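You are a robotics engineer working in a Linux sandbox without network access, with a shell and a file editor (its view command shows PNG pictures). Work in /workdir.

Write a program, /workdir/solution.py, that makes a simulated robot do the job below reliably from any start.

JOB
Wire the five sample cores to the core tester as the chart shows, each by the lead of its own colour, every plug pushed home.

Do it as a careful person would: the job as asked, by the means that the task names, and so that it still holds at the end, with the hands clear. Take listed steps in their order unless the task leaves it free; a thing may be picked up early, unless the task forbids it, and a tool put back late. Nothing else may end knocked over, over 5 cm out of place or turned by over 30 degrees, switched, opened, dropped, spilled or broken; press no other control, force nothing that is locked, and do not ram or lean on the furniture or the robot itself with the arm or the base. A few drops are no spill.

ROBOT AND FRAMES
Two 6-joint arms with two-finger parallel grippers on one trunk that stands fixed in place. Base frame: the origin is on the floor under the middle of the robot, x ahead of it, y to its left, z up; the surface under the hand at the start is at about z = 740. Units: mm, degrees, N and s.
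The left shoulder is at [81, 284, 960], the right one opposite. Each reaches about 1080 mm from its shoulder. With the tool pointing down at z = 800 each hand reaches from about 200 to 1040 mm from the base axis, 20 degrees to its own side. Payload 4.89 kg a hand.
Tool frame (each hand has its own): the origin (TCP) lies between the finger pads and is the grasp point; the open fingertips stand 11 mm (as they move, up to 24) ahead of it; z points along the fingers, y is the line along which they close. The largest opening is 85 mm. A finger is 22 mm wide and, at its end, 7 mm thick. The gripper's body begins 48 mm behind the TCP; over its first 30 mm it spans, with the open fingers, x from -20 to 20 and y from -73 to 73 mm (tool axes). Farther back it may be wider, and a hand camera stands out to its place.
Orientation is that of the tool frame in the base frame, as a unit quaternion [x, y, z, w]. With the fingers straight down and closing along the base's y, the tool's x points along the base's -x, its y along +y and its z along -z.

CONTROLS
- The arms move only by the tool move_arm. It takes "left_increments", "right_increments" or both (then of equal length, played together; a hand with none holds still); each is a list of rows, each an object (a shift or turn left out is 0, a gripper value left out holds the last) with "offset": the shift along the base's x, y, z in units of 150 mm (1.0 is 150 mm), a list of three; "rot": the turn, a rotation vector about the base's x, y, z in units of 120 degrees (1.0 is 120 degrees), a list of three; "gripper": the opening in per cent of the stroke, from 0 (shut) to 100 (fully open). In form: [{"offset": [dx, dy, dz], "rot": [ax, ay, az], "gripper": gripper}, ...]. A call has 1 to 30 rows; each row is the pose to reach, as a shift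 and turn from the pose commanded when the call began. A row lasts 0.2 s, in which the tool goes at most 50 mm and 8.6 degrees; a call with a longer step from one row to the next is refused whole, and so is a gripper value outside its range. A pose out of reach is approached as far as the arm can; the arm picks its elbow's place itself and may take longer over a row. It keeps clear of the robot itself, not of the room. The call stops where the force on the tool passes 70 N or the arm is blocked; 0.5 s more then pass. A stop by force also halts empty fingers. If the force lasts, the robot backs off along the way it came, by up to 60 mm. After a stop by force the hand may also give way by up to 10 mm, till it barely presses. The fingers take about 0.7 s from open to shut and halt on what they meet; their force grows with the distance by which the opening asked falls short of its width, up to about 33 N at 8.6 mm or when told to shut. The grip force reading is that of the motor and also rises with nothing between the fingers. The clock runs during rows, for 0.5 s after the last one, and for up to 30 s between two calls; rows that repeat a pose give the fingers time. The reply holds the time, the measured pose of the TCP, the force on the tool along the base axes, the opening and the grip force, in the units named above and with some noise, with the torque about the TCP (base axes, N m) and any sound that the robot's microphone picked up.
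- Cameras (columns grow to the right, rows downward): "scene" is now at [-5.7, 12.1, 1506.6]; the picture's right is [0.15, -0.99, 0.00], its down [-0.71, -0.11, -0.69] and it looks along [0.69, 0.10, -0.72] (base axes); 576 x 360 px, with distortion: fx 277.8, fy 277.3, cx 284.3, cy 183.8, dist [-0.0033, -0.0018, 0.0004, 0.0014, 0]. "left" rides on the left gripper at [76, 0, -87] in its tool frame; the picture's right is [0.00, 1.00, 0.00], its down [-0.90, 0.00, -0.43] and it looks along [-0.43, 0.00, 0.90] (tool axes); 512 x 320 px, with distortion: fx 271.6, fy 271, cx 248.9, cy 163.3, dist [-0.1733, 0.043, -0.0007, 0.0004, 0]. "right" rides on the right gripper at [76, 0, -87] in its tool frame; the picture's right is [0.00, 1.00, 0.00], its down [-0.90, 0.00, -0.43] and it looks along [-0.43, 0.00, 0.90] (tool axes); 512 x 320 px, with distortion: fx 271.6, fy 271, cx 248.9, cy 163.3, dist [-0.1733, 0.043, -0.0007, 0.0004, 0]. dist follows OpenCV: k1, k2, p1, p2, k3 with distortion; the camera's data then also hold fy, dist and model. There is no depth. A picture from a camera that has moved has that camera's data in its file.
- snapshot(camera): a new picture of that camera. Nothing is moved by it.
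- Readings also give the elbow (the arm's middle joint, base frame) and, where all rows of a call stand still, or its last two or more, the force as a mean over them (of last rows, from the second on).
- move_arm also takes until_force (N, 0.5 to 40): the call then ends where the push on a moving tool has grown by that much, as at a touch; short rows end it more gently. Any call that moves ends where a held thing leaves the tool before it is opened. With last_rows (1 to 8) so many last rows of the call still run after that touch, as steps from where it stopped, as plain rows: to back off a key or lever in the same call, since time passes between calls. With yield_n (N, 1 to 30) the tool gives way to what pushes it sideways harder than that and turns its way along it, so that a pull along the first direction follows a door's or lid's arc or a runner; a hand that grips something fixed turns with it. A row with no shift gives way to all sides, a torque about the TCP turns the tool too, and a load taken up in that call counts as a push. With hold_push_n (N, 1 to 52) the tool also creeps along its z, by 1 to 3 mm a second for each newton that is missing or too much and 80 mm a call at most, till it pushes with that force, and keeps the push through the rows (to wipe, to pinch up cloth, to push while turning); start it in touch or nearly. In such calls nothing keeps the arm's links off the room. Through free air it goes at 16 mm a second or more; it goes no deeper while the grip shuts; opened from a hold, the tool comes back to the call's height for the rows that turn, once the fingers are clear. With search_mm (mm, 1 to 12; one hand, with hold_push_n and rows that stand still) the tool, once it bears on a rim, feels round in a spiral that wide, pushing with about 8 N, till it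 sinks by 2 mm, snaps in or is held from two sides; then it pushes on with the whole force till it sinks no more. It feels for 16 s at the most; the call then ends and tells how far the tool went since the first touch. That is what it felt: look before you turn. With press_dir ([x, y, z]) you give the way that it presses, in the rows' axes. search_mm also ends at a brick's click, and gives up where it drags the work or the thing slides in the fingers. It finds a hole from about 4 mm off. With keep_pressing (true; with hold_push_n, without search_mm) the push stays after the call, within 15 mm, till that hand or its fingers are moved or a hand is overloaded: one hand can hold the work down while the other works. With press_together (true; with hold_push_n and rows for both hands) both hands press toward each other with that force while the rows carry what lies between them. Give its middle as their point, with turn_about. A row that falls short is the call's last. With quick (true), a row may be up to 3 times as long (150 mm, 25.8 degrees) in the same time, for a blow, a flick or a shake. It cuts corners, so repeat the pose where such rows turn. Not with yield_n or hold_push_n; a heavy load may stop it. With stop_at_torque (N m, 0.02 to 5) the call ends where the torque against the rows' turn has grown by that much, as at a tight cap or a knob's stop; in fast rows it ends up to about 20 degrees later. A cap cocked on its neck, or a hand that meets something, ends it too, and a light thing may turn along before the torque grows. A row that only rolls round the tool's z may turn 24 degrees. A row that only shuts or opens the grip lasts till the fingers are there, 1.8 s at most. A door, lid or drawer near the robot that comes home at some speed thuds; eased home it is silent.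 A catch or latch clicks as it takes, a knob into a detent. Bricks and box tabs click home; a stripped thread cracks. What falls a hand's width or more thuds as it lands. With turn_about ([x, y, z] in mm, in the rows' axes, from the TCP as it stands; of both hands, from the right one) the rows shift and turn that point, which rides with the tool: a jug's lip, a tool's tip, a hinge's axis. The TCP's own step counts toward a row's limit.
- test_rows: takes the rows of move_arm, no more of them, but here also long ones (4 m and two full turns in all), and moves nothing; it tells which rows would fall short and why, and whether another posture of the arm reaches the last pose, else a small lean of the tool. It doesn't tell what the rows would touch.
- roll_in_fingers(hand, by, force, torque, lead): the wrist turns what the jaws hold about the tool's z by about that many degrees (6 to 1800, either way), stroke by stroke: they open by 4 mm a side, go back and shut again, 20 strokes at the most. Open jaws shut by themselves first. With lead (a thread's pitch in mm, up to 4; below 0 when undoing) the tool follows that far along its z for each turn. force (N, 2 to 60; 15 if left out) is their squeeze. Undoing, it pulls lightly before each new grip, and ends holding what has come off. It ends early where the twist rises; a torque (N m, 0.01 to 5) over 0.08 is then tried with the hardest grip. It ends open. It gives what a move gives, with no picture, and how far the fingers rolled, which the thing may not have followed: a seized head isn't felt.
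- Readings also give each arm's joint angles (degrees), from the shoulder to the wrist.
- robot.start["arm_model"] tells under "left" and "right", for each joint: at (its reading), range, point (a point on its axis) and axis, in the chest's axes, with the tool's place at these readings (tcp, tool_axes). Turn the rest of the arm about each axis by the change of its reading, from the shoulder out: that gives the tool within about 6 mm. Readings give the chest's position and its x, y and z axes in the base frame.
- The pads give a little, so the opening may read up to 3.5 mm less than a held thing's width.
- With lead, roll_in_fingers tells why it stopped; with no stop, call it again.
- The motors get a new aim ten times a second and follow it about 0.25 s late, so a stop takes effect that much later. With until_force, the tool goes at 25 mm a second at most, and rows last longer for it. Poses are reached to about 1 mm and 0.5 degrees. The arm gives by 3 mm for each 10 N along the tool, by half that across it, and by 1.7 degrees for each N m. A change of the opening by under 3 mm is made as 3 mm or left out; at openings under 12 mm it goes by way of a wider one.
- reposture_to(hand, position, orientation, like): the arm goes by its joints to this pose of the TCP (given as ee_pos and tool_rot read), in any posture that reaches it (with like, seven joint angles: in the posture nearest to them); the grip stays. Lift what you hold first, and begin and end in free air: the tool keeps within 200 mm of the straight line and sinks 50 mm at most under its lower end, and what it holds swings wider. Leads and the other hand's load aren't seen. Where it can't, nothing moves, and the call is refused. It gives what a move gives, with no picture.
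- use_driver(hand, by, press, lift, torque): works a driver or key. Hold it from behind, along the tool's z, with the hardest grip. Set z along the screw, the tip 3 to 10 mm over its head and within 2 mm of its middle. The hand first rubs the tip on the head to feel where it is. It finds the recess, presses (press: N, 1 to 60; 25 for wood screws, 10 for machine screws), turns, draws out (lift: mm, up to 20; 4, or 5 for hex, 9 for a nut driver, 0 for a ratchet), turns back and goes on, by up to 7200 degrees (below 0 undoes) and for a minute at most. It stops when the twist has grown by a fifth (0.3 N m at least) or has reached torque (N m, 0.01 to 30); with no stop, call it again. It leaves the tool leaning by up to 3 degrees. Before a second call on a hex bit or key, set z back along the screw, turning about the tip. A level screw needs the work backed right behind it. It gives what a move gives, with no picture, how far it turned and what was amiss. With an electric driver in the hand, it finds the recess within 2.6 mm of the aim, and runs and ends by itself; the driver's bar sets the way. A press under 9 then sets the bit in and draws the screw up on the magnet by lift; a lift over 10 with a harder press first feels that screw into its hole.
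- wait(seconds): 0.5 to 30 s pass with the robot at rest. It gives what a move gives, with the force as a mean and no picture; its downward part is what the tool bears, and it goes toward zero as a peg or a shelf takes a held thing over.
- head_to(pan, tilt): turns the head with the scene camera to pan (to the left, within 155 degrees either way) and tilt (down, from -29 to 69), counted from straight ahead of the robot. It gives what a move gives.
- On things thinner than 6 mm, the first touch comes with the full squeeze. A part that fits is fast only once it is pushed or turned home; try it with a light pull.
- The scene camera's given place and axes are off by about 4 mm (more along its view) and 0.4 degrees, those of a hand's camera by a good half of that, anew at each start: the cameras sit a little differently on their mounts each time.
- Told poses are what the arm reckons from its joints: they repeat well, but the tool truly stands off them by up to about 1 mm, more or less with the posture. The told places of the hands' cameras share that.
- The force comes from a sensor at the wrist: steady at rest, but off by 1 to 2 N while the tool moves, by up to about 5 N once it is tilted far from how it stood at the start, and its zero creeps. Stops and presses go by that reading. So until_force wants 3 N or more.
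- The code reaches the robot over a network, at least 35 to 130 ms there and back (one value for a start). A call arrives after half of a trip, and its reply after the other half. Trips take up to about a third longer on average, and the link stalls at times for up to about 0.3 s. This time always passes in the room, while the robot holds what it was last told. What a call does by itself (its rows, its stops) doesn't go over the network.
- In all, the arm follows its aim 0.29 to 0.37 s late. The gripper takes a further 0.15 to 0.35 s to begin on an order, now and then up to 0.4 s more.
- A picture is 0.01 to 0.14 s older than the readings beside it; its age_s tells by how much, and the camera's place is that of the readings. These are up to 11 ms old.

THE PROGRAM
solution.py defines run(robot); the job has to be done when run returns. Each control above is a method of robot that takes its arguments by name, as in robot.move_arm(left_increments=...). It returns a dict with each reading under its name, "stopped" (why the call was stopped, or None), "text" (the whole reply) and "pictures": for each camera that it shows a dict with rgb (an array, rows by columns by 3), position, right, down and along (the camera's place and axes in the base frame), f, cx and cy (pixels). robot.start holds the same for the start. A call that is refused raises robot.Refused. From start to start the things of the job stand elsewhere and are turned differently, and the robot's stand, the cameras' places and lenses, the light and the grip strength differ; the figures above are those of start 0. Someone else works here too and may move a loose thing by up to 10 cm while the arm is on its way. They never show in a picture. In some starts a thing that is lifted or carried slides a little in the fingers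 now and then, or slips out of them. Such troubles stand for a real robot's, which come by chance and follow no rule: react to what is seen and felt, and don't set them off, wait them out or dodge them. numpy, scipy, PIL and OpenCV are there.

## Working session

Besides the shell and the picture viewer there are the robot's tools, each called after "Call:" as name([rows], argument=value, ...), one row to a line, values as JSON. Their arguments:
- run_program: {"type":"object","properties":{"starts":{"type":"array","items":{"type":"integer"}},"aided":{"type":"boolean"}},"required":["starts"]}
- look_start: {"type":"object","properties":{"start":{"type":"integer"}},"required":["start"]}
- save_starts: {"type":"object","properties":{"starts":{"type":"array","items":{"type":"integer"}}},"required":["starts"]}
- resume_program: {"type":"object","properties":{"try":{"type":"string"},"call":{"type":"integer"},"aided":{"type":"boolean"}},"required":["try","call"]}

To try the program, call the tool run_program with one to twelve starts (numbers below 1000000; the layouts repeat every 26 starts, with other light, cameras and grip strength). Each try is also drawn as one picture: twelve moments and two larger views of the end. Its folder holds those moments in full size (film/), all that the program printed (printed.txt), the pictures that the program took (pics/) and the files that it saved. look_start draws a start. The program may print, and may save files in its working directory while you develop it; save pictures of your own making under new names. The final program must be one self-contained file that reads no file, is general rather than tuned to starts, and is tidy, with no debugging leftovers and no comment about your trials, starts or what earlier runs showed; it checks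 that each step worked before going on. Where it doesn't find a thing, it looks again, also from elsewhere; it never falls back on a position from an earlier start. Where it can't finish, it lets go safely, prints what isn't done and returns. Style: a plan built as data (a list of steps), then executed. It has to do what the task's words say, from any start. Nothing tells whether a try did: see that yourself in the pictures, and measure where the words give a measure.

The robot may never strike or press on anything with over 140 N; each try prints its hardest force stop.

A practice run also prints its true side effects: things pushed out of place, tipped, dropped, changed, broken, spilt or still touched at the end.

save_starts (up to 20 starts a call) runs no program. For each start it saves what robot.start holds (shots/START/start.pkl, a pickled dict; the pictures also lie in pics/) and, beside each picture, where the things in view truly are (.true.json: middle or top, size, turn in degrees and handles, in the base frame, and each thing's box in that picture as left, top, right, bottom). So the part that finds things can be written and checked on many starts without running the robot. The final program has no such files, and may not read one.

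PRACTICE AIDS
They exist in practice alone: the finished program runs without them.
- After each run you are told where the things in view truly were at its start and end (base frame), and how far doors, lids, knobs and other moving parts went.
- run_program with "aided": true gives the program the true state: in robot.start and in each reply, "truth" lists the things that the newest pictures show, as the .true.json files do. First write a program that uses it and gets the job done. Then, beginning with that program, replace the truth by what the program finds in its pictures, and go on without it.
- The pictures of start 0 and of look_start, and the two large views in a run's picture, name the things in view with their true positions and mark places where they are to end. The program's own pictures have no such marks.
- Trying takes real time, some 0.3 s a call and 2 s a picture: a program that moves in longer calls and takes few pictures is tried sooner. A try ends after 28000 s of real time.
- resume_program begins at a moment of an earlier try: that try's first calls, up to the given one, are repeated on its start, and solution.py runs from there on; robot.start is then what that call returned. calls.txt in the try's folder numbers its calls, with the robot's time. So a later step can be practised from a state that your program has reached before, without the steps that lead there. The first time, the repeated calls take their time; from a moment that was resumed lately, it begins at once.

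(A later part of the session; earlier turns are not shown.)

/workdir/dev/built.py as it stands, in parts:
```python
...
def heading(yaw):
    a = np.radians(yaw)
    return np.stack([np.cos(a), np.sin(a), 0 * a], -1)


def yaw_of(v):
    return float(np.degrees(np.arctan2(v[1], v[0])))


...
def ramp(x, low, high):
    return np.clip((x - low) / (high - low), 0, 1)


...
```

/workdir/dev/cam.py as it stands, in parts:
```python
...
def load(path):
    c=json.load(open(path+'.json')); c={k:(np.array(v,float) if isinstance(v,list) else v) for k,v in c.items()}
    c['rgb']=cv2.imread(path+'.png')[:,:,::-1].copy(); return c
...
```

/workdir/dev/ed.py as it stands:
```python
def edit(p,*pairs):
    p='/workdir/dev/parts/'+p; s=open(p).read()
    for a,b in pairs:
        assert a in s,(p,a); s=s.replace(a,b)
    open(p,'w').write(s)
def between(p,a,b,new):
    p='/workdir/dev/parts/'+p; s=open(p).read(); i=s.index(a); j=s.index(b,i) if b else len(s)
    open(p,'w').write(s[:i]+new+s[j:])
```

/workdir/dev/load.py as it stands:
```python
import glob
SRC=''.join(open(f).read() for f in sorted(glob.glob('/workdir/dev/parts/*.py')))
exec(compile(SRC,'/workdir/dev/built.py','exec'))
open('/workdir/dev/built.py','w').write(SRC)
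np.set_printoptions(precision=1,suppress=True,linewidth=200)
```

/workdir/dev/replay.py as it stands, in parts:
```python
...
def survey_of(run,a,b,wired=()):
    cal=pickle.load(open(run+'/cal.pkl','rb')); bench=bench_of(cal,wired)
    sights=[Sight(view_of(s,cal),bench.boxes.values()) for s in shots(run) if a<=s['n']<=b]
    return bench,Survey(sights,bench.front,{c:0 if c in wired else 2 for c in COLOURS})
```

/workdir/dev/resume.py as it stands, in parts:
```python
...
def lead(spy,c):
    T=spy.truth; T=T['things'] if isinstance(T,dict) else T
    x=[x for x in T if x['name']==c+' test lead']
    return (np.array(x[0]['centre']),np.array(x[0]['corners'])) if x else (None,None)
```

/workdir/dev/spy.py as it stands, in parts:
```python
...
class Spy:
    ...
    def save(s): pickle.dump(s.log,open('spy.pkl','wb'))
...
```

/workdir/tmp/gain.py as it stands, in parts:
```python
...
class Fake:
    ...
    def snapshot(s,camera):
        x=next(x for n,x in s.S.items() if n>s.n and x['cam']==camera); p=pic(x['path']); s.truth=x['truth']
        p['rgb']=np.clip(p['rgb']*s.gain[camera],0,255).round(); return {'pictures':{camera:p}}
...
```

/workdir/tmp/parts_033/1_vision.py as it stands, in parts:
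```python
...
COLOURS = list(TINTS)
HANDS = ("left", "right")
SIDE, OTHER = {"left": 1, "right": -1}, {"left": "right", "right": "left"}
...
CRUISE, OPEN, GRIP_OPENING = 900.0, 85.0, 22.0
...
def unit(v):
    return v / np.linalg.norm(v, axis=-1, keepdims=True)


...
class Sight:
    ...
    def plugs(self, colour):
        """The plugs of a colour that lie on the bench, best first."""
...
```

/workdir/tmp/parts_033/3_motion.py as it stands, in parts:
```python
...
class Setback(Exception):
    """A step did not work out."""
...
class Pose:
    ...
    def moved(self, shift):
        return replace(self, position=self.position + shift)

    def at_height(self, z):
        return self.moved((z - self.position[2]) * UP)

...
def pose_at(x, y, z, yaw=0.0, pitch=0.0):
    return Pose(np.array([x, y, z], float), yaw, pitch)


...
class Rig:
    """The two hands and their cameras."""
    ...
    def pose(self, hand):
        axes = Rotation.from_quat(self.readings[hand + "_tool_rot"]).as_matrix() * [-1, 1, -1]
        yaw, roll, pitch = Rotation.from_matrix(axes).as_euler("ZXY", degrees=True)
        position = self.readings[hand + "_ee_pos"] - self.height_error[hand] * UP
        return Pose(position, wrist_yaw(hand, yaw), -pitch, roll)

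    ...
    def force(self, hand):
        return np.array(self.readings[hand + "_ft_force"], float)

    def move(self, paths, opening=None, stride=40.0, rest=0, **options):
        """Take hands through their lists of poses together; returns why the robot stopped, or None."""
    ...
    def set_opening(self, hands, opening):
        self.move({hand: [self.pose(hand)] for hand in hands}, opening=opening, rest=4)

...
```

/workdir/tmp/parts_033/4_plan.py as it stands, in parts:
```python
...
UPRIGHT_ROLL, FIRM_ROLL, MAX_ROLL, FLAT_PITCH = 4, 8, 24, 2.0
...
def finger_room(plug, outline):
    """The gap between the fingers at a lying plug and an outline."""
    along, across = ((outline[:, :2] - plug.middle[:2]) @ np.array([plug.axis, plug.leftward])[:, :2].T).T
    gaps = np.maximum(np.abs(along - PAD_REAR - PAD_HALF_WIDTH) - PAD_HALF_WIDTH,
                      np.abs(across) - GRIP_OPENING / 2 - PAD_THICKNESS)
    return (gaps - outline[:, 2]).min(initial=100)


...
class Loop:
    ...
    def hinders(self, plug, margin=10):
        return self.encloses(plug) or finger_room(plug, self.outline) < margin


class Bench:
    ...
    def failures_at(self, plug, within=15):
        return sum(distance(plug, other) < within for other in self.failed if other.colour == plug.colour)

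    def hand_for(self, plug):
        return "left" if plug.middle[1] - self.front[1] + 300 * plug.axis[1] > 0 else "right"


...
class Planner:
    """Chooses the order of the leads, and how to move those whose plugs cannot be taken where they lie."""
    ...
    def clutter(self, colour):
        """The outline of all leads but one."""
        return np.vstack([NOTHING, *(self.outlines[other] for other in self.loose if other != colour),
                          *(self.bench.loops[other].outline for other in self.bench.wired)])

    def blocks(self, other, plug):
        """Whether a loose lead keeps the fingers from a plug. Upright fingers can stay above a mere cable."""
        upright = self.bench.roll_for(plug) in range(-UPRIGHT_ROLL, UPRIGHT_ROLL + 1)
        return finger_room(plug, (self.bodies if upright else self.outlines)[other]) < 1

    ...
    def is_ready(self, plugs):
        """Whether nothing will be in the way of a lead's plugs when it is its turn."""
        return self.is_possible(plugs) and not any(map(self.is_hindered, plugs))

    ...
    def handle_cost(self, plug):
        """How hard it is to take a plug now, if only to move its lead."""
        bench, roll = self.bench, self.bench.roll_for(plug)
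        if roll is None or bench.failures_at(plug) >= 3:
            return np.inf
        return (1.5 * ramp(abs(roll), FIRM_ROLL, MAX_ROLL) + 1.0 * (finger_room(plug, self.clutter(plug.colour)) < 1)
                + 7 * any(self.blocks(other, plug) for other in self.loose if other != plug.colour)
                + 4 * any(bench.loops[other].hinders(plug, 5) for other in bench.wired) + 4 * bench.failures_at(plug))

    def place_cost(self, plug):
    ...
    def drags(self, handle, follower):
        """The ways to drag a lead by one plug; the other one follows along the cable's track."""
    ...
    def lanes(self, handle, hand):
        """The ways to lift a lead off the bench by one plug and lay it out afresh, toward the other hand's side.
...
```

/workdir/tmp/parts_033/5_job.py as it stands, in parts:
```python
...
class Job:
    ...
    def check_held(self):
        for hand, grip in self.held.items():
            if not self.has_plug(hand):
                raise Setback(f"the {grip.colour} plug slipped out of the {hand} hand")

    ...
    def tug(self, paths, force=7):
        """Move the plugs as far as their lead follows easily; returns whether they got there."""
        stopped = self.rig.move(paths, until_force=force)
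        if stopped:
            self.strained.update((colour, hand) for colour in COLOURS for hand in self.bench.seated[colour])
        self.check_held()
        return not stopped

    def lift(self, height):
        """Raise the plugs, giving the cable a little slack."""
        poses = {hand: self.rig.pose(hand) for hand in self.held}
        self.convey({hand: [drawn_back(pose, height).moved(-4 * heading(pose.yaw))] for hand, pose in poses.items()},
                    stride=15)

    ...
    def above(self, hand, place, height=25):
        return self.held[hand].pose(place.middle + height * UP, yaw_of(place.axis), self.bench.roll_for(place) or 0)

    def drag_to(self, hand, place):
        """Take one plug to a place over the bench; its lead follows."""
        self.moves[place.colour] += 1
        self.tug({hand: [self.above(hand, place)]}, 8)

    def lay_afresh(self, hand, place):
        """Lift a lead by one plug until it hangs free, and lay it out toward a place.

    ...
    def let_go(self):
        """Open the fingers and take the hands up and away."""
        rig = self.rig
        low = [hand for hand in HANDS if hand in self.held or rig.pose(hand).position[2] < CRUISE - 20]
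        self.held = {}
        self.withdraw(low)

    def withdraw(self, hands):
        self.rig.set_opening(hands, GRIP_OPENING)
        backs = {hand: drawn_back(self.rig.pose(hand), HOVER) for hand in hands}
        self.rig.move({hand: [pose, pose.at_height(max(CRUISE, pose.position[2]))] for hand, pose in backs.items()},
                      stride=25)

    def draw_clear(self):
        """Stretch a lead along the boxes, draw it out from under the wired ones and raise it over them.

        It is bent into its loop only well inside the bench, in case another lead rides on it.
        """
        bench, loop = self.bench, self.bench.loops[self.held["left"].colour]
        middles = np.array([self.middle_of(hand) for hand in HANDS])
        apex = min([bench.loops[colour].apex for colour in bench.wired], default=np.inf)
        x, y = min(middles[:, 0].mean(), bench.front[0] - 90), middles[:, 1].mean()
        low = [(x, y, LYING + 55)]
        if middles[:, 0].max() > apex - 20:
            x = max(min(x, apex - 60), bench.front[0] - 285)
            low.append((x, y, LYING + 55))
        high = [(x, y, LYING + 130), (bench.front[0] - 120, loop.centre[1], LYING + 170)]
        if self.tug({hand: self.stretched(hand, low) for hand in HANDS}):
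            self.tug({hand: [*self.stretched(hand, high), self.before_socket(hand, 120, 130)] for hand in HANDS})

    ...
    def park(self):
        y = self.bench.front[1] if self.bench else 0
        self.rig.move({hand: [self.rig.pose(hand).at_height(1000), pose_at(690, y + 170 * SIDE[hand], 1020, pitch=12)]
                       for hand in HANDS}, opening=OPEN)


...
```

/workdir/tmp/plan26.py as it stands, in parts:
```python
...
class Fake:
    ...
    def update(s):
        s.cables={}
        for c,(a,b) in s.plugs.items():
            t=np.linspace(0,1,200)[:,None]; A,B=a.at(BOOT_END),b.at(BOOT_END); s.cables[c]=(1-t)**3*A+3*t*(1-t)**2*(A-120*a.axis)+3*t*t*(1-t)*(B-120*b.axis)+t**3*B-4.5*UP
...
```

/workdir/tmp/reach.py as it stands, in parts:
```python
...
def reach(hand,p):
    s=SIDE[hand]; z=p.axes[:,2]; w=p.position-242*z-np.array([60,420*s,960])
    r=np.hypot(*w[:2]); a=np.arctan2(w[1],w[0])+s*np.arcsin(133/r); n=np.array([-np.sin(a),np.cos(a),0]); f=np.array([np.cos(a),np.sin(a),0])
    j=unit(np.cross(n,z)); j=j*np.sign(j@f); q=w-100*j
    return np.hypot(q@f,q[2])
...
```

View /workdir/tmp/v.png

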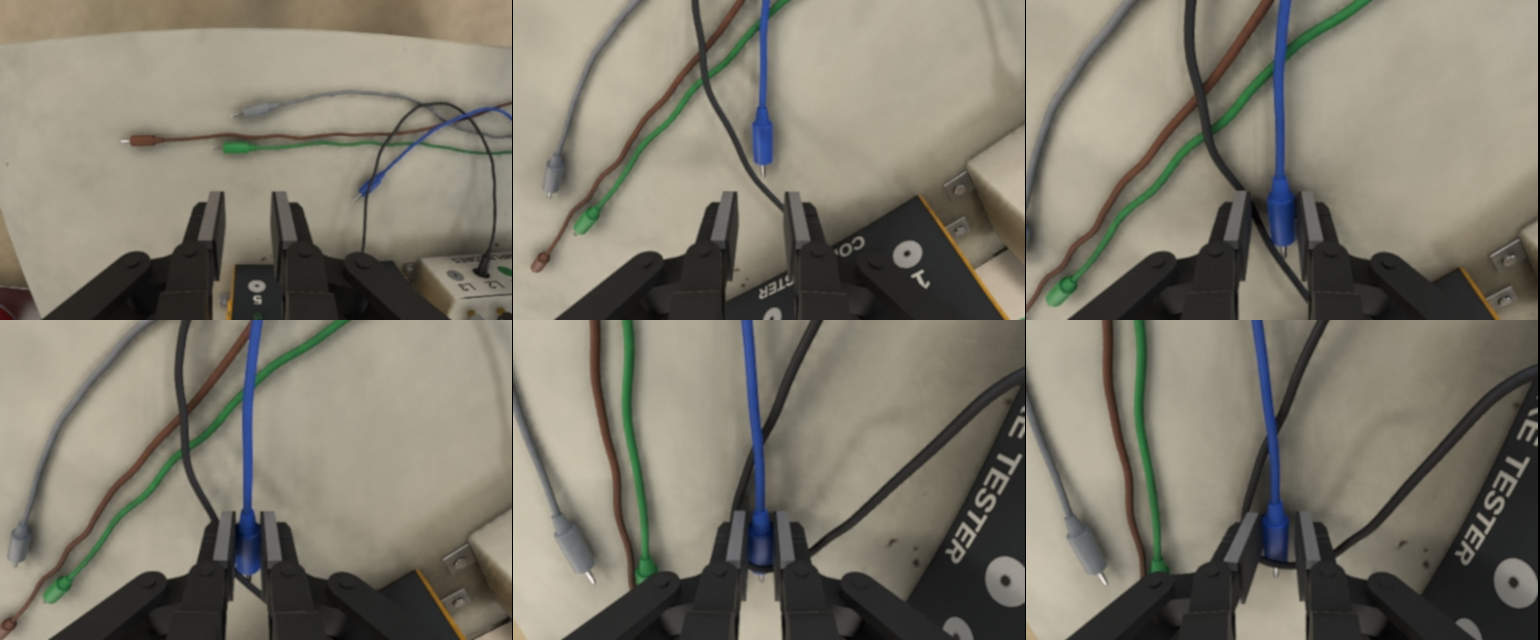

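```bash
cd /workdir; python - <<'EOF'
from PIL import Image
import glob,os
d='runs/033_start3007/pics/'
fs=[d+n+'.png' for n in ('034_right','033_left','037_right','036_left','045_right','040_left','056_right','055_left','079_right','078_left')]
W=Image.new('RGB',(2050,960))
for i,f in enumerate(fs): W.paste(Image.open(f).convert('RGB'),(513*(i%4),320*(i//4)))
W.save('tmp/v.png')
EOF
for r in runs/0*_start2071 runs/0*_start2045 runs/0*_start2019 runs/0*_start1057 runs/0*_start17 runs/0*_start199; do [ -f $r/trace.txt ] && { echo == $r; grep -E "pick_up|drag_to|lay_afresh|SETBACK|take_seated" $r/trace.txt | cut -c1-150 | head -14; }; done 2>/dev/null | tail -90
```

```text
== runs/026_start2071
#32 t=32 pick_up {'left': ('black', array([794., 203.]), 108), 'right': ('black', array([ 767., -297.]), -88)}
#65 t=101 pick_up {'right': ('blue', array([754.,  22.]), -43)}
   SETBACK the blue plug is not held alone: the fingers shut to 2 mm
#78 t=123 pick_up {'left': ('blue', array([866., 428.]), 37)}
#84 t=136 lay_afresh left [ 615. -305.]
#98 t=193 pick_up {'left': ('brown', array([635., 265.]), 103), 'right': ('brown', array([ 700., -246.]), -90)}
#131 t=268 pick_up {'left': ('grey', array([670., 394.]), 94), 'right': ('grey', array([ 667., -116.]), -76)}
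#164 t=341 pick_up {'left': ('green', array([705., 380.]), 89), 'right': ('green', array([ 709., -140.]), -89)}
#197 t=411 pick_up {'left': ('blue', array([601., 210.]), 89), 'right': ('blue', array([ 600., -306.]), -77)}
== runs/027_start2071
#32 t=32 pick_up {'left': ('black', array([795., 202.]), 107), 'right': ('black', array([ 767., -297.]), -88)}
#67 t=107 pick_up {'right': ('blue', array([756.,  18.]), -46)}
#73 t=121 drag_to right [ 775. -124.]
#83 t=137 pick_up {'left': ('blue', array([872., 416.]), 40), 'right': ('blue', array([773., -42.]), -69)}
   SETBACK the blue plug has something in the way beside it
#104 t=169 pick_up {'right': ('blue', array([765., -45.]), -72)}
#110 t=183 drag_to right [787. -85.]
#120 t=198 pick_up {'left': ('blue', array([839., 406.]), 60), 'right': ('blue', array([774., -91.]), -81)}
#153 t=273 pick_up {'left': ('brown', array([636., 266.]), 102), 'right': ('brown', array([ 701., -246.]), -89)}
#186 t=350 pick_up {'left': ('grey', array([672., 393.]), 94), 'right': ('grey', array([ 669., -116.]), -76)}
#219 t=423 pick_up {'left': ('green', array([706., 380.]), 90), 'right': ('green', array([ 711., -139.]), -89)}
== runs/032_start2071
#32 t=34 pick_up {'left': ('black', array([794., 201.]), 107)}
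#38 t=48 drag_to left [618. 175.]
#48 t=69 pick_up {'left': ('blue', array([859., 418.]), 87), 'right': ('blue', array([767., -65.]), -62)}
   SETBACK the blue plug has something in the way beside it
#69 t=102 pick_up {'right': ('blue', array([789., -67.]), -61)}
#75 t=115 drag_to right [750. -72.]
#85 t=128 pick_up {'left': ('black', array([618., 169.]), 133), 'right': ('black', array([ 767., -292.]), -95)}
#118 t=202 pick_up {'left': ('blue', array([854., 420.]), 84), 'right': ('blue', array([717., -77.]), -100)}
#156 t=284 pick_up {'left': ('brown', array([635., 265.]), 101), 'right': ('brown', array([ 701., -245.]), -88)}
#189 t=357 pick_up {'left': ('grey', array([671., 393.]), 94), 'right': ('grey', array([ 667., -116.]), -76)}
#222 t=430 pick_up {'left': ('green', array([706., 381.]), 89), 'right': ('green', array([ 702., -138.]), -95)}
== runs/018_start199
#29 t=24 pick_up {'left': ('black', array([794., 201.]), 107), 'right': ('black', array([ 767., -297.]), -88)}
   SETBACK a plug was not heard to snap in
#60 t=97 take_seated black left 5.0
#73 t=121 pick_up {'left': ('blue', array([860., 418.]), 69), 'right': ('blue', array([695., -15.]), -68)}
#111 t=203 pick_up {'left': ('grey', array([670., 393.]), 94), 'right': ('grey', array([ 668., -116.]), -76)}
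   SETBACK the brown lead has moved
#159 t=292 pick_up {'left': ('green', array([705., 381.]), 90), 'right': ('green', array([ 710., -136.]), -85)}
== runs/019_start199
#29 t=23 pick_up {'left': ('black', array([794., 202.]), 108), 'right': ('black', array([ 767., -298.]), -88)}
   SETBACK a plug was not heard to snap in
#60 t=94 take_seated black left 5.0
#73 t=117 pick_up {'right': ('blue', array([768.,  29.]), -43)}
   SETBACK the blue plug is not held alone: the fingers shut to 2 mm
#86 t=140 pick_up {'left': ('blue', array([871., 420.]), 33)}
#92 t=153 lay_afresh left [638. -35.]
#106 t=208 pick_up {'left': ('grey', array([670., 395.]), 93), 'right': ('grey', array([ 667., -119.]), -80)}
#139 t=282 pick_up {'left': ('brown', array([636., 253.]), 90), 'right': ('brown', array([ 676., -260.]), -97)}
   SETBACK the left hand did not find the socket
#190 t=401 pick_up {'left': ('brown', array([648., 256.]), 91)}
#196 t=416 drag_to left [666. 305.]
#206 t=431 pick_up {'left': ('brown', array([665., 306.]), 93), 'right': ('brown', array([ 677., -210.]), -84)}
#239 t=505 pick_up {'left': ('green', array([705., 380.]), 90), 'right': ('green', array([ 709., -139.]), -89)}
```

View /workdir/tmp/v.png

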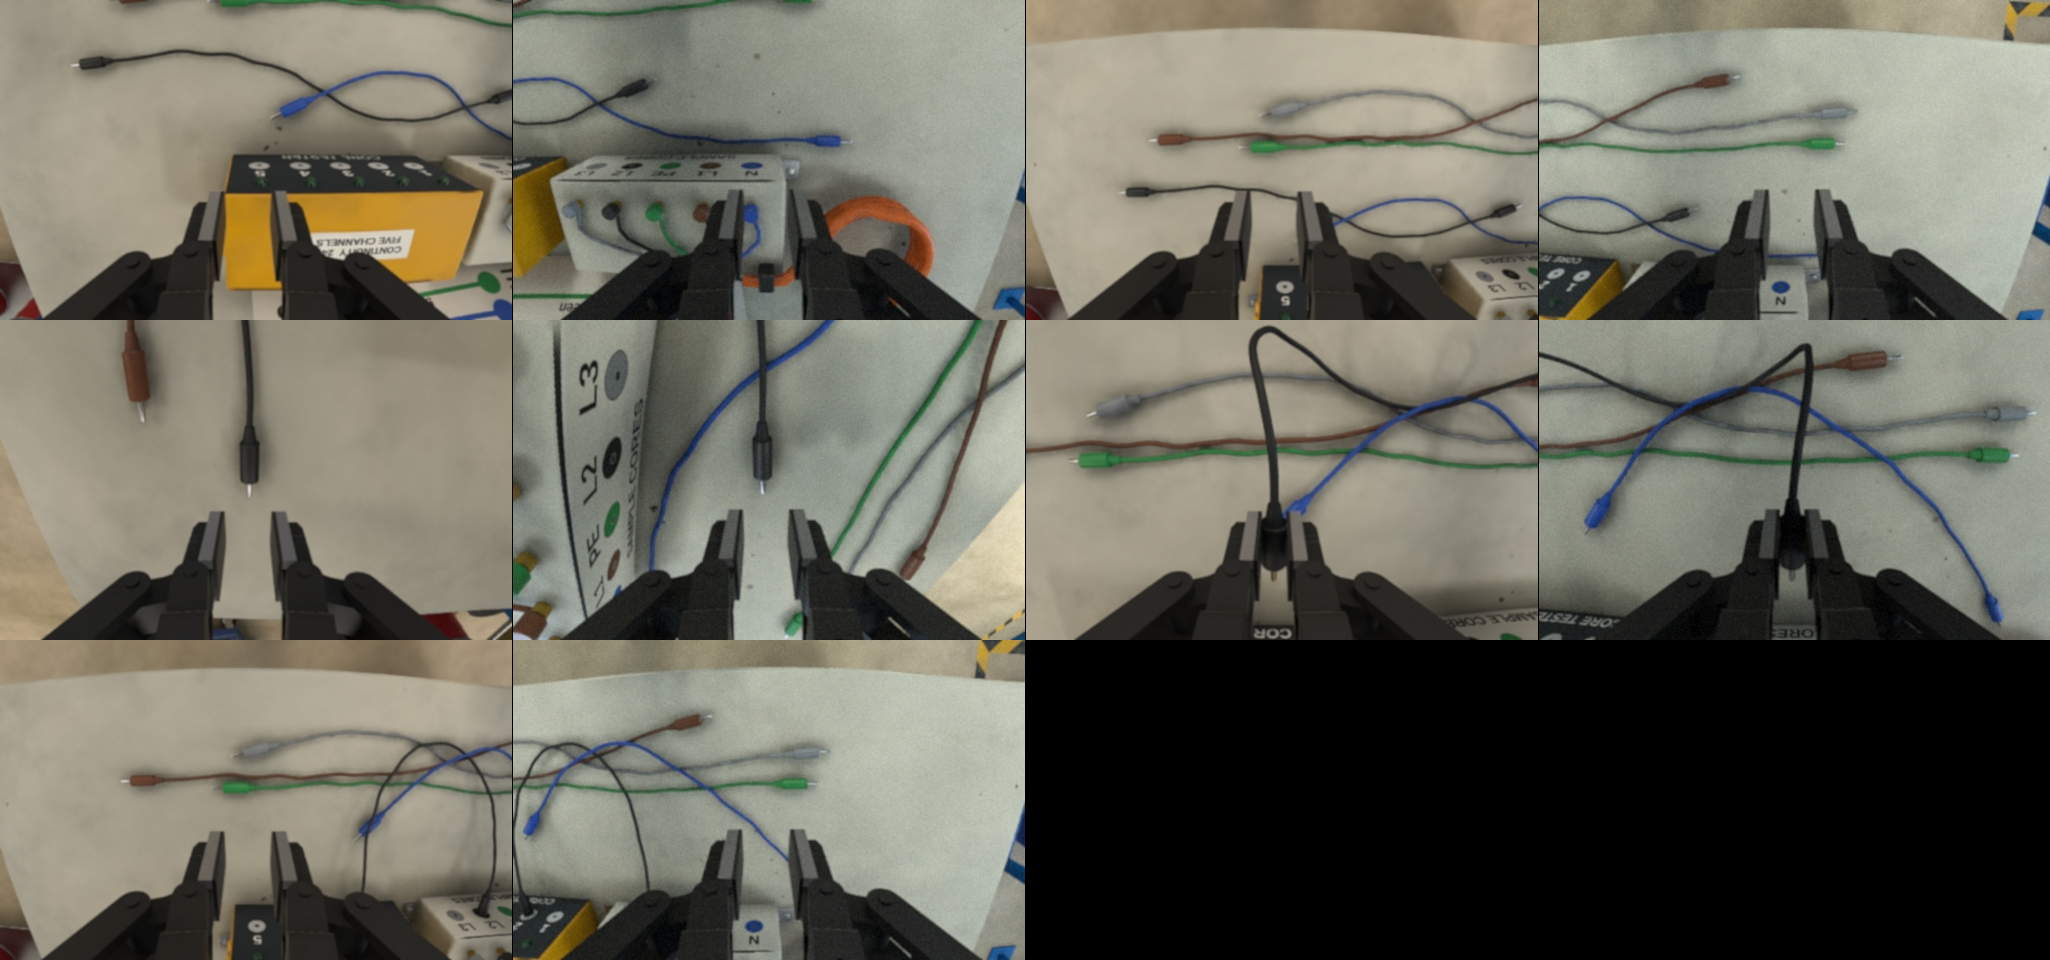

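```bash
cd /workdir; cat > tmp/dragstops.py <<'EOF'
import glob,pickle,numpy as np
n=0
for f in sorted(glob.glob('runs/0[23]*/spy.pkl')):
    try: L=pickle.load(open(f,'rb'))
    except Exception as e: continue
    for e in L:
        if e['name']=='move_arm' and e.get('tag','').split('/')[-1] in('drag_to','lay_afresh','draw_clear','carry_back'):
            n+=e['tag']=='drag_to'
            r=e['reply']
            if r['stopped']: print(f[5:18],e['n'],e['tag'],[ (h,r[h+'_ft_force']) for h in e['held']],r['stopped'][:90])
print(n)
# forces at the end of withdrawals
F=[]
for f in sorted(glob.glob('runs/0[23]*/spy.pkl')):
    L=pickle.load(open(f,'rb'))
    for a,e in zip(L,L[1:]):
        if e['name']=='move_arm' and e.get('tag','').endswith('withdraw') and a.get('tag','').endswith('withdraw'):
            for h in('left','right'):
                if h+'_increments' in e['kw']: F.append((np.linalg.norm(e['reply'][h+'_ft_force']),f[5:18],e['n'],h))
F.sort(); print(len(F),F[len(F)//2],F[-8:])
EOF
python tmp/dragstops.py; cat dev/replay.py; grep -n "CRUISE\b" dev/parts/1_vision.py; sed -n 1,60p dev/parts/1_vision.py
```

```text
027_start2071 74 drag_to [('right', [3.9, 2.6, 0.0])] stopped in row 3 (right hand): the force on the tool changed by as much as was asked; the 
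16
288 (np.float64(0.714142842854285), '026_start2024', 168, 'right') [(np.float64(1.6643316977093239), '028_start2004', 289, 'right'), (np.float64(1.6881943016134133), '026_start2063', 96, 'left'), (np.float64(1.7349351572897471), '026_start2053', 201, 'right'), (np.float64(1.7748239349298849), '026_start2004', 206, 'right'), (np.float64(1.8788294228055937), '028_start2004', 257, 'right'), (np.float64(1.9235384061671346), '026_start2063', 200, 'left'), (np.float64(2.249444375840399), '026_start2063', 134, 'left'), (np.float64(2.302172886644268), '032_start2063', 203, 'left')]
"""Rebuilds the bench and a survey from a spied run."""
import sys,pickle,glob; sys.path.insert(0,'/workdir/dev')
from load import *; from off import *; from spy import plugs_of; from show import pose_of
def view_of(s,cal):
    h=s['cam']; pose=pose_of(s['reply'],h).moved(-cal['height'][h]*UP); v=View.of(pic(s['path']))
    return replace(v,rgb=v.rgb/cal['white'][h],position=pose.placed(cal['mount'][h])).shifted(cal['err'][h])
def bench_of(cal,wired=()):
    b=Bench(cal['boxes'],(1,3,4,0,2),range(5))
    for c in wired: b.seated[c]=set(HANDS)
    return b
def survey_of(run,a,b,wired=()):
    cal=pickle.load(open(run+'/cal.pkl','rb')); bench=bench_of(cal,wired)
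    sights=[Sight(view_of(s,cal),bench.boxes.values()) for s in shots(run) if a<=s['n']<=b]
    return bench,Survey(sights,bench.front,{c:0 if c in wired else 2 for c in COLOURS})
38:CRUISE, OPEN, GRIP_OPENING = 900.0, 85.0, 22.0
"""Wire the five sample cores to the core tester, each by the lead of its own colour.

The hands' cameras measure the sockets, read the chart and find the leads. A lead is taken by both plugs at once and
pushed home at both ends; one whose plugs cannot be taken where they lie is moved first. After each plan of steps the
bench is looked at anew and the next plan is made.
"""
from collections import Counter, namedtuple
from dataclasses import dataclass, replace
from itertools import combinations, permutations

import cv2
import numpy as np
from scipy.optimize import least_squares, linear_sum_assignment
from scipy.sparse import coo_matrix
from scipy.sparse.csgraph import dijkstra
from scipy.spatial.distance import cdist
from scipy.spatial.transform import Rotation

# The colours of cores and leads, as logarithms against a light ground: lightness, red over green, blue over green.
TINTS = {"brown": (-0.8, 0.35, -0.15), "black": (-1.2, 0.0, 0.08), "grey": (-0.38, -0.03, 0.07),
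         "blue": (-0.65, -0.4, 0.7), "green": (-0.7, -0.78, -0.44)}
COLOURS = list(TINTS)
HANDS = ("left", "right")
SIDE, OTHER = {"left": 1, "right": -1}, {"left": "right", "right": "left"}
POLARITY = {"left": -1, "right": 1}  # the sample's discs are darker than their panel, the tester's lighter
UP = np.array([0.0, 0.0, 1.0])

# Sizes in mm. Places along a plug count from its middle toward the pin.
TABLE = 740.0
SOCKET_HEIGHT, SOCKET_PITCH, DISC_RADIUS = 45.0, 42.0, 11.0
BOX_HALF_WIDTH, BOX_DEPTH, BOX_HEIGHT = 112.0, 110.0, 112.0
CHART_HEIGHT, CHART_PITCH, CHART_LEAN = 109.0, 38.5, 32.0  # of its middle line; between its lines; in degrees
PLUG_RADIUS, CABLE_RADIUS = 6.5, 2.0
PIN_TIP, BODY_FRONT, BODY_REAR, BOOT_END = 25.0, 10.0, -17.0, -27.0
LEAD_LENGTH = 516.0  # between the middles of its plugs
HOME = 11.3  # from a socket to the middle of a plug that is pushed home
LYING = TABLE + PLUG_RADIUS
CRUISE, OPEN, GRIP_OPENING = 900.0, 85.0, 22.0


# ---------------------------------------------------------------- geometry

def unit(v):
    return v / np.linalg.norm(v, axis=-1, keepdims=True)


def heading(yaw):
    a = np.radians(yaw)
    return np.stack([np.cos(a), np.sin(a), 0 * a], -1)


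def yaw_of(v):
    return float(np.degrees(np.arctan2(v[1], v[0])))


def wrap(angle):
    return (angle + 180) % 360 - 180


def ramp(x, low, high):
```

```bash
cd /workdir; cat > solution.py <<'EOF'
import sys; sys.path.insert(0,'/workdir/dev')
from load import *
def run(robot):
    rig=Rig.__new__(Rig); rig.robot,rig.readings,rig.height_error=robot,robot.start,{h:0. for h in HANDS}
    hand='right'
    rig.set_opening([hand],GRIP_OPENING)
    for i in range(8):
        st=rig.move({hand:[rig.pose(hand).at_height(1020)]},until_force=5)
        print('rise',rig.pose(hand).position,rig.force(hand),st)
        if not st: break
        rig.move({hand:[rig.pose(hand).moved(40*unit(rig.force(hand)*[1,1,0]))]})
        print('give',rig.pose(hand).position,rig.force(hand))
    robot.snapshot(camera='right')
EOF
```

```text
(no output)
```

Call:
resume_program(try="033_start3007", call=73)

```text
start 3007: the program ran to its end; ended at 142 s after 5 calls; force stops 0; side effects: none; picture: runs/040_start3007/film.png
truly, at the start (base frame, mm): grey test lead middle [669.0, 138.0, 743.0]; test plug middle [670.0, 391.0, 746.0], turned 5.0 degrees; test plug middle [667.0, -114.0, 746.0], turned -167.0 degrees; green test lead middle [708.0, 122.0, 743.0]; test plug middle [705.0, 379.0, 746.0], turned 1.0 degrees; test plug middle [709.0, -137.0, 746.0], turned 180.0 degrees; brown test lead middle [684.0, 12.0, 744.0]; test plug middle [635.0, 263.0, 746.0], turned 9.0 degrees; test plug middle [701.0, -244.0, 746.0], turned -178.0 degrees; blue test lead middle [821.0, 167.0, 743.0]; test plug middle [859.0, 416.0, 746.0], turned -1.0 degrees; test plug middle [822.0, -73.0, 747.0], turned -143.0 degrees; black test lead middle [795.0, -46.0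, 743.0]; test plug middle [796.0, 201.0, 747.0], turned -148.0 degrees; test plug middle [768.0, -297.0, 747.0], turned 4.0 degrees
truly, at the end (base frame, mm): grey test lead middle [670.0, 138.0, 742.0]; test plug middle [671.0, 392.0, 747.0], turned 16.0 degrees; test plug middle [668.0, -114.0, 747.0], turned -171.0 degrees; green test lead middle [709.0, 123.0, 742.0]; test plug middle [706.0, 381.0, 747.0], turned 11.0 degrees; test plug middle [710.0, -135.0, 747.0], turned 7.0 degrees; brown test lead middle [684.0, 12.0, 743.0]; test plug middle [636.0, 264.0, 747.0], turned 17.0 degrees; test plug middle [702.0, -245.0, 747.0], turned 7.0 degrees; blue test lead middle [789.0, 166.0, 745.0]; test plug middle [850.0, 416.0, 747.0], turned -20.0 degrees; test plug middle [770.0, -90.0, 747.0], turned -177.0 degrees; black test lead middle [783.0, 38.0, 759.0]; test plug middle [863.0, 203.0, 785.0], turned 89.0 degrees; test plug middle [862.0, 17.0, 785.0], turned 91.0 degrees; test chart middle [1118.0, 103.0, 873.0], turned -84.0 degrees
rise [769.  -78.2 822.8] [ 1.   3.9 -0.3] stopped in row 2 (right hand): the force on the tool changed by as much as was asked; the commanded pose now lies on the row's line, as far along as the tool got
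give [779.1 -41.  822.8] [0.  0.2 0.7]
rise [ 778.9  -41.3 1019.9] [ 0.   0.2 -0.1] None
```

Call:
resume_program(try="033_start3007", call=76)

```text
start 3007: the program ran to its end; ended at 147 s after 7 calls; force stops 0; side effects: none; picture: runs/041_start3007/film.png
truly, at the start (base frame, mm): grey test lead middle [669.0, 138.0, 743.0]; test plug middle [670.0, 391.0, 746.0], turned 5.0 degrees; test plug middle [667.0, -114.0, 746.0], turned -167.0 degrees; green test lead middle [708.0, 122.0, 743.0]; test plug middle [705.0, 379.0, 746.0], turned 1.0 degrees; test plug middle [709.0, -137.0, 746.0], turned 180.0 degrees; brown test lead middle [684.0, 12.0, 744.0]; test plug middle [635.0, 263.0, 746.0], turned 9.0 degrees; test plug middle [701.0, -244.0, 746.0], turned -178.0 degrees; blue test lead middle [821.0, 167.0, 743.0]; test plug middle [859.0, 416.0, 746.0], turned -1.0 degrees; test plug middle [822.0, -73.0, 747.0], turned -143.0 degrees; black test lead middle [795.0, -46.0, 743.0]; test plug middle [796.0, 201.0, 747.0], turned -148.0 degrees; test plug middle [768.0, -297.0, 747.0], turned 4.0 degrees
truly, at the end (base frame, mm): grey test lead middle [670.0, 138.0, 742.0]; test plug middle [671.0, 392.0, 747.0], turned 16.0 degrees; test plug middle [668.0, -114.0, 747.0], turned -171.0 degrees; green test lead middle [709.0, 123.0, 742.0]; test plug middle [706.0, 381.0, 747.0], turned 11.0 degrees; test plug middle [710.0, -135.0, 747.0], turned 7.0 degrees; brown test lead middle [684.0, 12.0, 743.0]; test plug middle [636.0, 264.0, 747.0], turned 17.0 degrees; test plug middle [702.0, -245.0, 747.0], turned 7.0 degrees; blue test lead middle [849.0, 95.0, 765.0]; test plug middle [863.0, 340.0, 749.0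], turned 2.0 degrees; test plug middle [796.0, -149.0, 747.0], turned 164.0 degrees; black test lead middle [793.0, 27.0, 790.0]; test plug middle [862.0, 203.0, 785.0], turned 75.0 degrees; test plug middle [859.0, 18.0, 785.0], turned 91.0 degrees; test chart middle [1118.0, 103.0, 873.0], turned -84.0 degrees
rise [ 841.4 -100.9  931.5] [ -2.2  16.8 -13. ] stopped in row 1 (right hand): the force on the tool changed by as much as was asked; the commanded pose now lies on the row's line, as far along as the tool got
give [835.1 -68.2 937.8] [-0.4  2.7 -2.9]
rise [833.3 -68.1 943.8] [-0.4  0.8  0.2] stopped in row 1 (right hand): the force on the tool changed by as much as was asked; the commanded pose now lies on the row's line, as far along as the tool got
give [816.3 -32.3 942.8] [0.2 1.1 0.6]
rise [ 792.6  -41.2 1020. ] [0.3 0.7 0.3] None
```

```bash
cd /workdir; cp tmp/final_033.py solution.py; cat runs/040*/printed.txt runs/041*/printed.txt
```

```text
rise [769.  -78.2 822.8] [ 1.   3.9 -0.3] stopped in row 2 (right hand): the force on the tool changed by as much as was asked; the commanded pose now lies on the row's line, as far along as the tool got
give [779.1 -41.  822.8] [0.  0.2 0.7]
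rise [ 778.9  -41.3 1019.9] [ 0.   0.2 -0.1] None
rise [ 841.4 -100.9  931.5] [ -2.2  16.8 -13. ] stopped in row 1 (right hand): the force on the tool changed by as much as was asked; the commanded pose now lies on the row's line, as far along as the tool got
give [835.1 -68.2 937.8] [-0.4  2.7 -2.9]
rise [833.3 -68.1 943.8] [-0.4  0.8  0.2] stopped in row 1 (right hand): the force on the tool changed by as much as was asked; the commanded pose now lies on the row's line, as far along as the tool got
give [816.3 -32.3 942.8] [0.2 1.1 0.6]
rise [ 792.6  -41.2 1020. ] [0.3 0.7 0.3] None
```

```bash
cd /workdir; cat dev/ed.py; python - <<'EOF'
import sys; sys.path.insert(0,'dev')
from ed import edit
edit('1_vision.py',("CRUISE, OPEN, GRIP_OPENING = 900.0, 85.0, 22.0","CRUISE, OVER_LOOPS = 900.0, 1000.0  # heights that clear the boxes, and the reach of a wired lead\nOPEN, GRIP_OPENING = 85.0, 22.0"))
edit('5_job.py',
('''        if stopped:
            self.strained.update((colour, hand) for colour in COLOURS for hand in self.bench.seated[colour])
        self.check_held()
        return not stopped
''','''        if stopped:
            self.note_strain()
        self.check_held()
        return not stopped

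    def note_strain(self):
        """Something has been pulled, and it may have been a wired lead."""
        if self.bench:
            self.strained.update((colour, hand) for colour in COLOURS for hand in self.bench.seated[colour])
'''),
('''        self.moves[place.colour] += 1
        self.tug({hand: [self.above(hand, place)]}, 8)

    def lay_afresh''','''        self.moves[place.colour] += 1
        if not self.tug({hand: [self.above(hand, place)]}, 8):
            raise Setback(f"the {place.colour} lead is held back")

    def lay_afresh'''),
('''        self.held = {}
        self.withdraw(low)
''','''        self.held = {}
        self.withdraw(low)
        self.rise_free()
'''),
('''                      stride=25)

''','''                      stride=25)

    def rise_free(self):
        """Rise gently out of the wired leads' reach. One that has caught on a finger slides off when given slack."""
        rig = self.rig
        for _ in range(8):
            pulls = {hand: rig.force(hand) * [1, 1, 0] for hand in HANDS}
            slack = {hand: [rig.pose(hand).moved(40 * unit(pull))] for hand, pull in pulls.items()
                     if np.linalg.norm(pull) > 3}
            if slack:
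                self.note_strain()
                rig.move(slack, until_force=25)
            elif not rig.move({hand: [rig.pose(hand).at_height(OVER_LOOPS)] for hand in HANDS}, until_force=6):
                return
        raise Setback("a hand is held back")

'''),
('''        self.rig.move({hand: [self.rig.pose(hand).at_height(1000), pose_at(690, y + 170 * SIDE[hand], 1020, pitch=12)]
                       for hand in HANDS}, opening=OPEN)''','''        self.rig.move({hand: [self.rig.pose(hand).at_height(OVER_LOOPS),
                              pose_at(690, y + 170 * SIDE[hand], OVER_LOOPS + 20, pitch=12)] for hand in HANDS},
                      opening=OPEN)'''))
EOF
grep -n "survey_bench\|pick_up" runs/027_start2071/trace.txt runs/026_start2071/trace.txt | head -12
cat > tmp/h17.py <<'EOF'
import sys; sys.path.insert(0,'/workdir/dev')
from replay import *
for run,a,b in (('runs/027_start2071',61,66),('runs/026_start2071',59,64)):
    bench,sv=survey_of(run,a,b,['black'])
    P=Planner(bench,sv); print(P.order)
    for h in sv.plugs['blue']:
        ways=list(P.lanes(h,bench.hand_for(h)))+[w for o in sv.plugs['blue'] if o is not h for w in P.drags(h,o)]
        ways.sort(key=lambda w:w.cost)
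        m=next((w for w in ways[:60] if P.is_ready([w.place,w.trailing])),None)
        print(h.middle,P.handle_cost(h),finger_room(h,bench.loops['black'].outline),m and (m.cost,m.place.middle,m.afresh))
EOF
python tmp/h17.py
python - <<'EOF'
import glob,pickle,numpy as np
F=[]
for f in sorted(glob.glob('/workdir/runs/0[23]*/spy.pkl')):
    L=pickle.load(open(f,'rb'))
    for e in L:
        if e['name']=='move_arm' and e.get('tag','').split('/')[-1] in('withdraw','survey_bench','read_chart','measure_boxes','look_at_sockets','hover','park'):
            for h in('left','right'):
                if h not in e['held']: F.append((round(np.linalg.norm(e['reply'][h+'_ft_force'][:2]),1),f[14:27],e['n'],e['tag'],h))
F.sort(); print(len(F),F[len(F)//2],*F[-12:],sep='\n')
EOF
```

```text
def edit(p,*pairs):
    p='/workdir/dev/parts/'+p; s=open(p).read()
    for a,b in pairs:
        assert a in s,(p,a); s=s.replace(a,b)
    open(p,'w').write(s)
def between(p,a,b,new):
    p='/workdir/dev/parts/'+p; s=open(p).read(); i=s.index(a); j=s.index(b,i) if b else len(s)
    open(p,'w').write(s[:i]+new+s[j:])
runs/027_start2071/trace.txt:4:#26 t=20 survey_bench
runs/027_start2071/trace.txt:6:#32 t=32 pick_up {'left': ('black', array([795., 202.]), 107), 'right': ('black', array([ 767., -297.]), -88)}
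runs/027_start2071/trace.txt:18:#61 t=102 survey_bench
runs/027_start2071/trace.txt:20:#67 t=107 pick_up {'right': ('blue', array([756.,  18.]), -46)}
runs/027_start2071/trace.txt:24:#77 t=131 survey_bench
runs/027_start2071/trace.txt:26:#83 t=137 pick_up {'left': ('blue', array([872., 416.]), 40), 'right': ('blue', array([773., -42.]), -69)}
runs/027_start2071/trace.txt:29:#98 t=163 survey_bench
runs/027_start2071/trace.txt:31:#104 t=169 pick_up {'right': ('blue', array([765., -45.]), -72)}
runs/027_start2071/trace.txt:35:#114 t=191 survey_bench
runs/027_start2071/trace.txt:37:#120 t=198 pick_up {'left': ('blue', array([839., 406.]), 60), 'right': ('blue', array([774., -91.]), -81)}
runs/027_start2071/trace.txt:48:#147 t=268 survey_bench
runs/027_start2071/trace.txt:50:#153 t=273 pick_up {'left': ('brown', array([636., 266.]), 102), 'right': ('brown', array([ 701., -246.]), -89)}
('blue', 'grey', 'brown', 'green')
[870.9 420.7 746.5] 0.0 100.0 (np.float64(6.0), array([675.4, -20. , 746.5]), True)
[756.4  17.8 746.5] 5.0 -12.408366046014969 (np.float64(1.2395957361947743), array([739.4, -72. , 746.5]), False)
('blue', 'grey', 'brown', 'green')
[869.5 423.1 746.5] 0.0 100.0 (np.float64(6.0), array([674.6, -20. , 746.5]), True)
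[753.8  21.8 746.5] 5.0 -12.71511566924277 (np.float64(1.191276035052768), array([714.6, -59. , 746.5]), False)
2172
(np.float64(0.5), '032_start2072', 27, 'survey_bench', 'left')
(np.float64(2.1), '026_start2063', 237, 'park', 'left')
(np.float64(2.1), '032_start2063', 20, 'measure_boxes', 'left')
(np.float64(2.2), '032_start2063', 177, 'pick_up/hover', 'left')
(np.float64(2.2), '032_start2063', 203, 'leave_seated/let_go/withdraw', 'left')
(np.float64(2.2), '032_start2063', 207, 'survey_bench', 'left')
(np.float64(2.3), '026_start2061', 23, 'measure_boxes', 'right')
(np.float64(2.3), '026_start2061', 24, 'read_chart', 'right')
(np.float64(2.4), '026_start2063', 20, 'measure_boxes', 'left')
(np.float64(2.4), '026_start2063', 138, 'survey_bench', 'left')
(np.float64(2.6), '026_start2024', 24, 'read_chart', 'right')
(np.float64(2.8), '026_start2024', 23, 'measure_boxes', 'right')
(np.float64(3.9), '026_start2060', 254, 'leave_seated/let_go/withdraw', 'right')
```

```bash
cd /workdir; python - <<'EOF'
import sys; sys.path.insert(0,'dev')
from ed import edit,between
between('5_job.py','    def rise_free(self):','    def draw_clear(self):','''    def rise_free(self):
        """Rise gently out of the wired leads' reach. One that has caught on a finger slides off when given slack."""
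        rig = self.rig
        for _ in range(8):
            if not rig.move({hand: [rig.pose(hand).at_height(OVER_LOOPS)] for hand in HANDS}, until_force=6):
                return
            self.note_strain()
            caught = max(HANDS, key=lambda hand: np.linalg.norm(rig.force(hand)))
            rig.move({caught: [rig.pose(caught).moved(40 * heading(yaw_of(rig.force(caught))))]}, until_force=25)
        raise Setback("a hand is held back")

''')
edit('4_plan.py',
('''        return (1.5 * ramp(abs(roll), FIRM_ROLL, MAX_ROLL) + 1.0 * (finger_room(plug, self.clutter(plug.colour)) < 1)
                + 7 * any(self.blocks(other, plug) for other in self.loose if other != plug.colour)
                + 4 * any(bench.loops[other].hinders(plug, 5) for other in bench.wired) + 4 * bench.failures_at(plug))
''','''        loops = [bench.loops[other] for other in bench.wired]
        return (1.5 * ramp(abs(roll), FIRM_ROLL, MAX_ROLL) + 1.0 * (finger_room(plug, self.clutter(plug.colour)) < 1)
                + 7 * any(self.blocks(other, plug) for other in self.loose if other != plug.colour)
                + 4 * any(loop.hinders(plug, 5) for loop in loops)
                + 4 * any(finger_room(plug, loop.outline) < 0 for loop in loops) + 4 * bench.failures_at(plug))
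'''))
EOF
python tmp/h17.py; cp dev/wrapper_solution.py solution.py; cat dev/faults.json; grep -n "def force" -A2 dev/built.py; awk 'length>120' dev/built.py
```

```text
('blue', 'grey', 'brown', 'green')
[870.9 420.7 746.5] 0.0 100.0 (np.float64(6.0), array([675.4, -20. , 746.5]), True)
[756.4  17.8 746.5] 9.0 -12.408366046014969 (np.float64(1.2395957361947743), array([739.4, -72. , 746.5]), False)
('blue', 'grey', 'brown', 'green')
[869.5 423.1 746.5] 0.0 100.0 (np.float64(6.0), array([674.6, -20. , 746.5]), True)
[753.8  21.8 746.5] 9.0 -12.71511566924277 (np.float64(1.191276035052768), array([714.6, -59. , 746.5]), False)
{}
659:    def force(self, hand):
660-        return np.array(self.readings[hand + "_ft_force"], float)
661-
```

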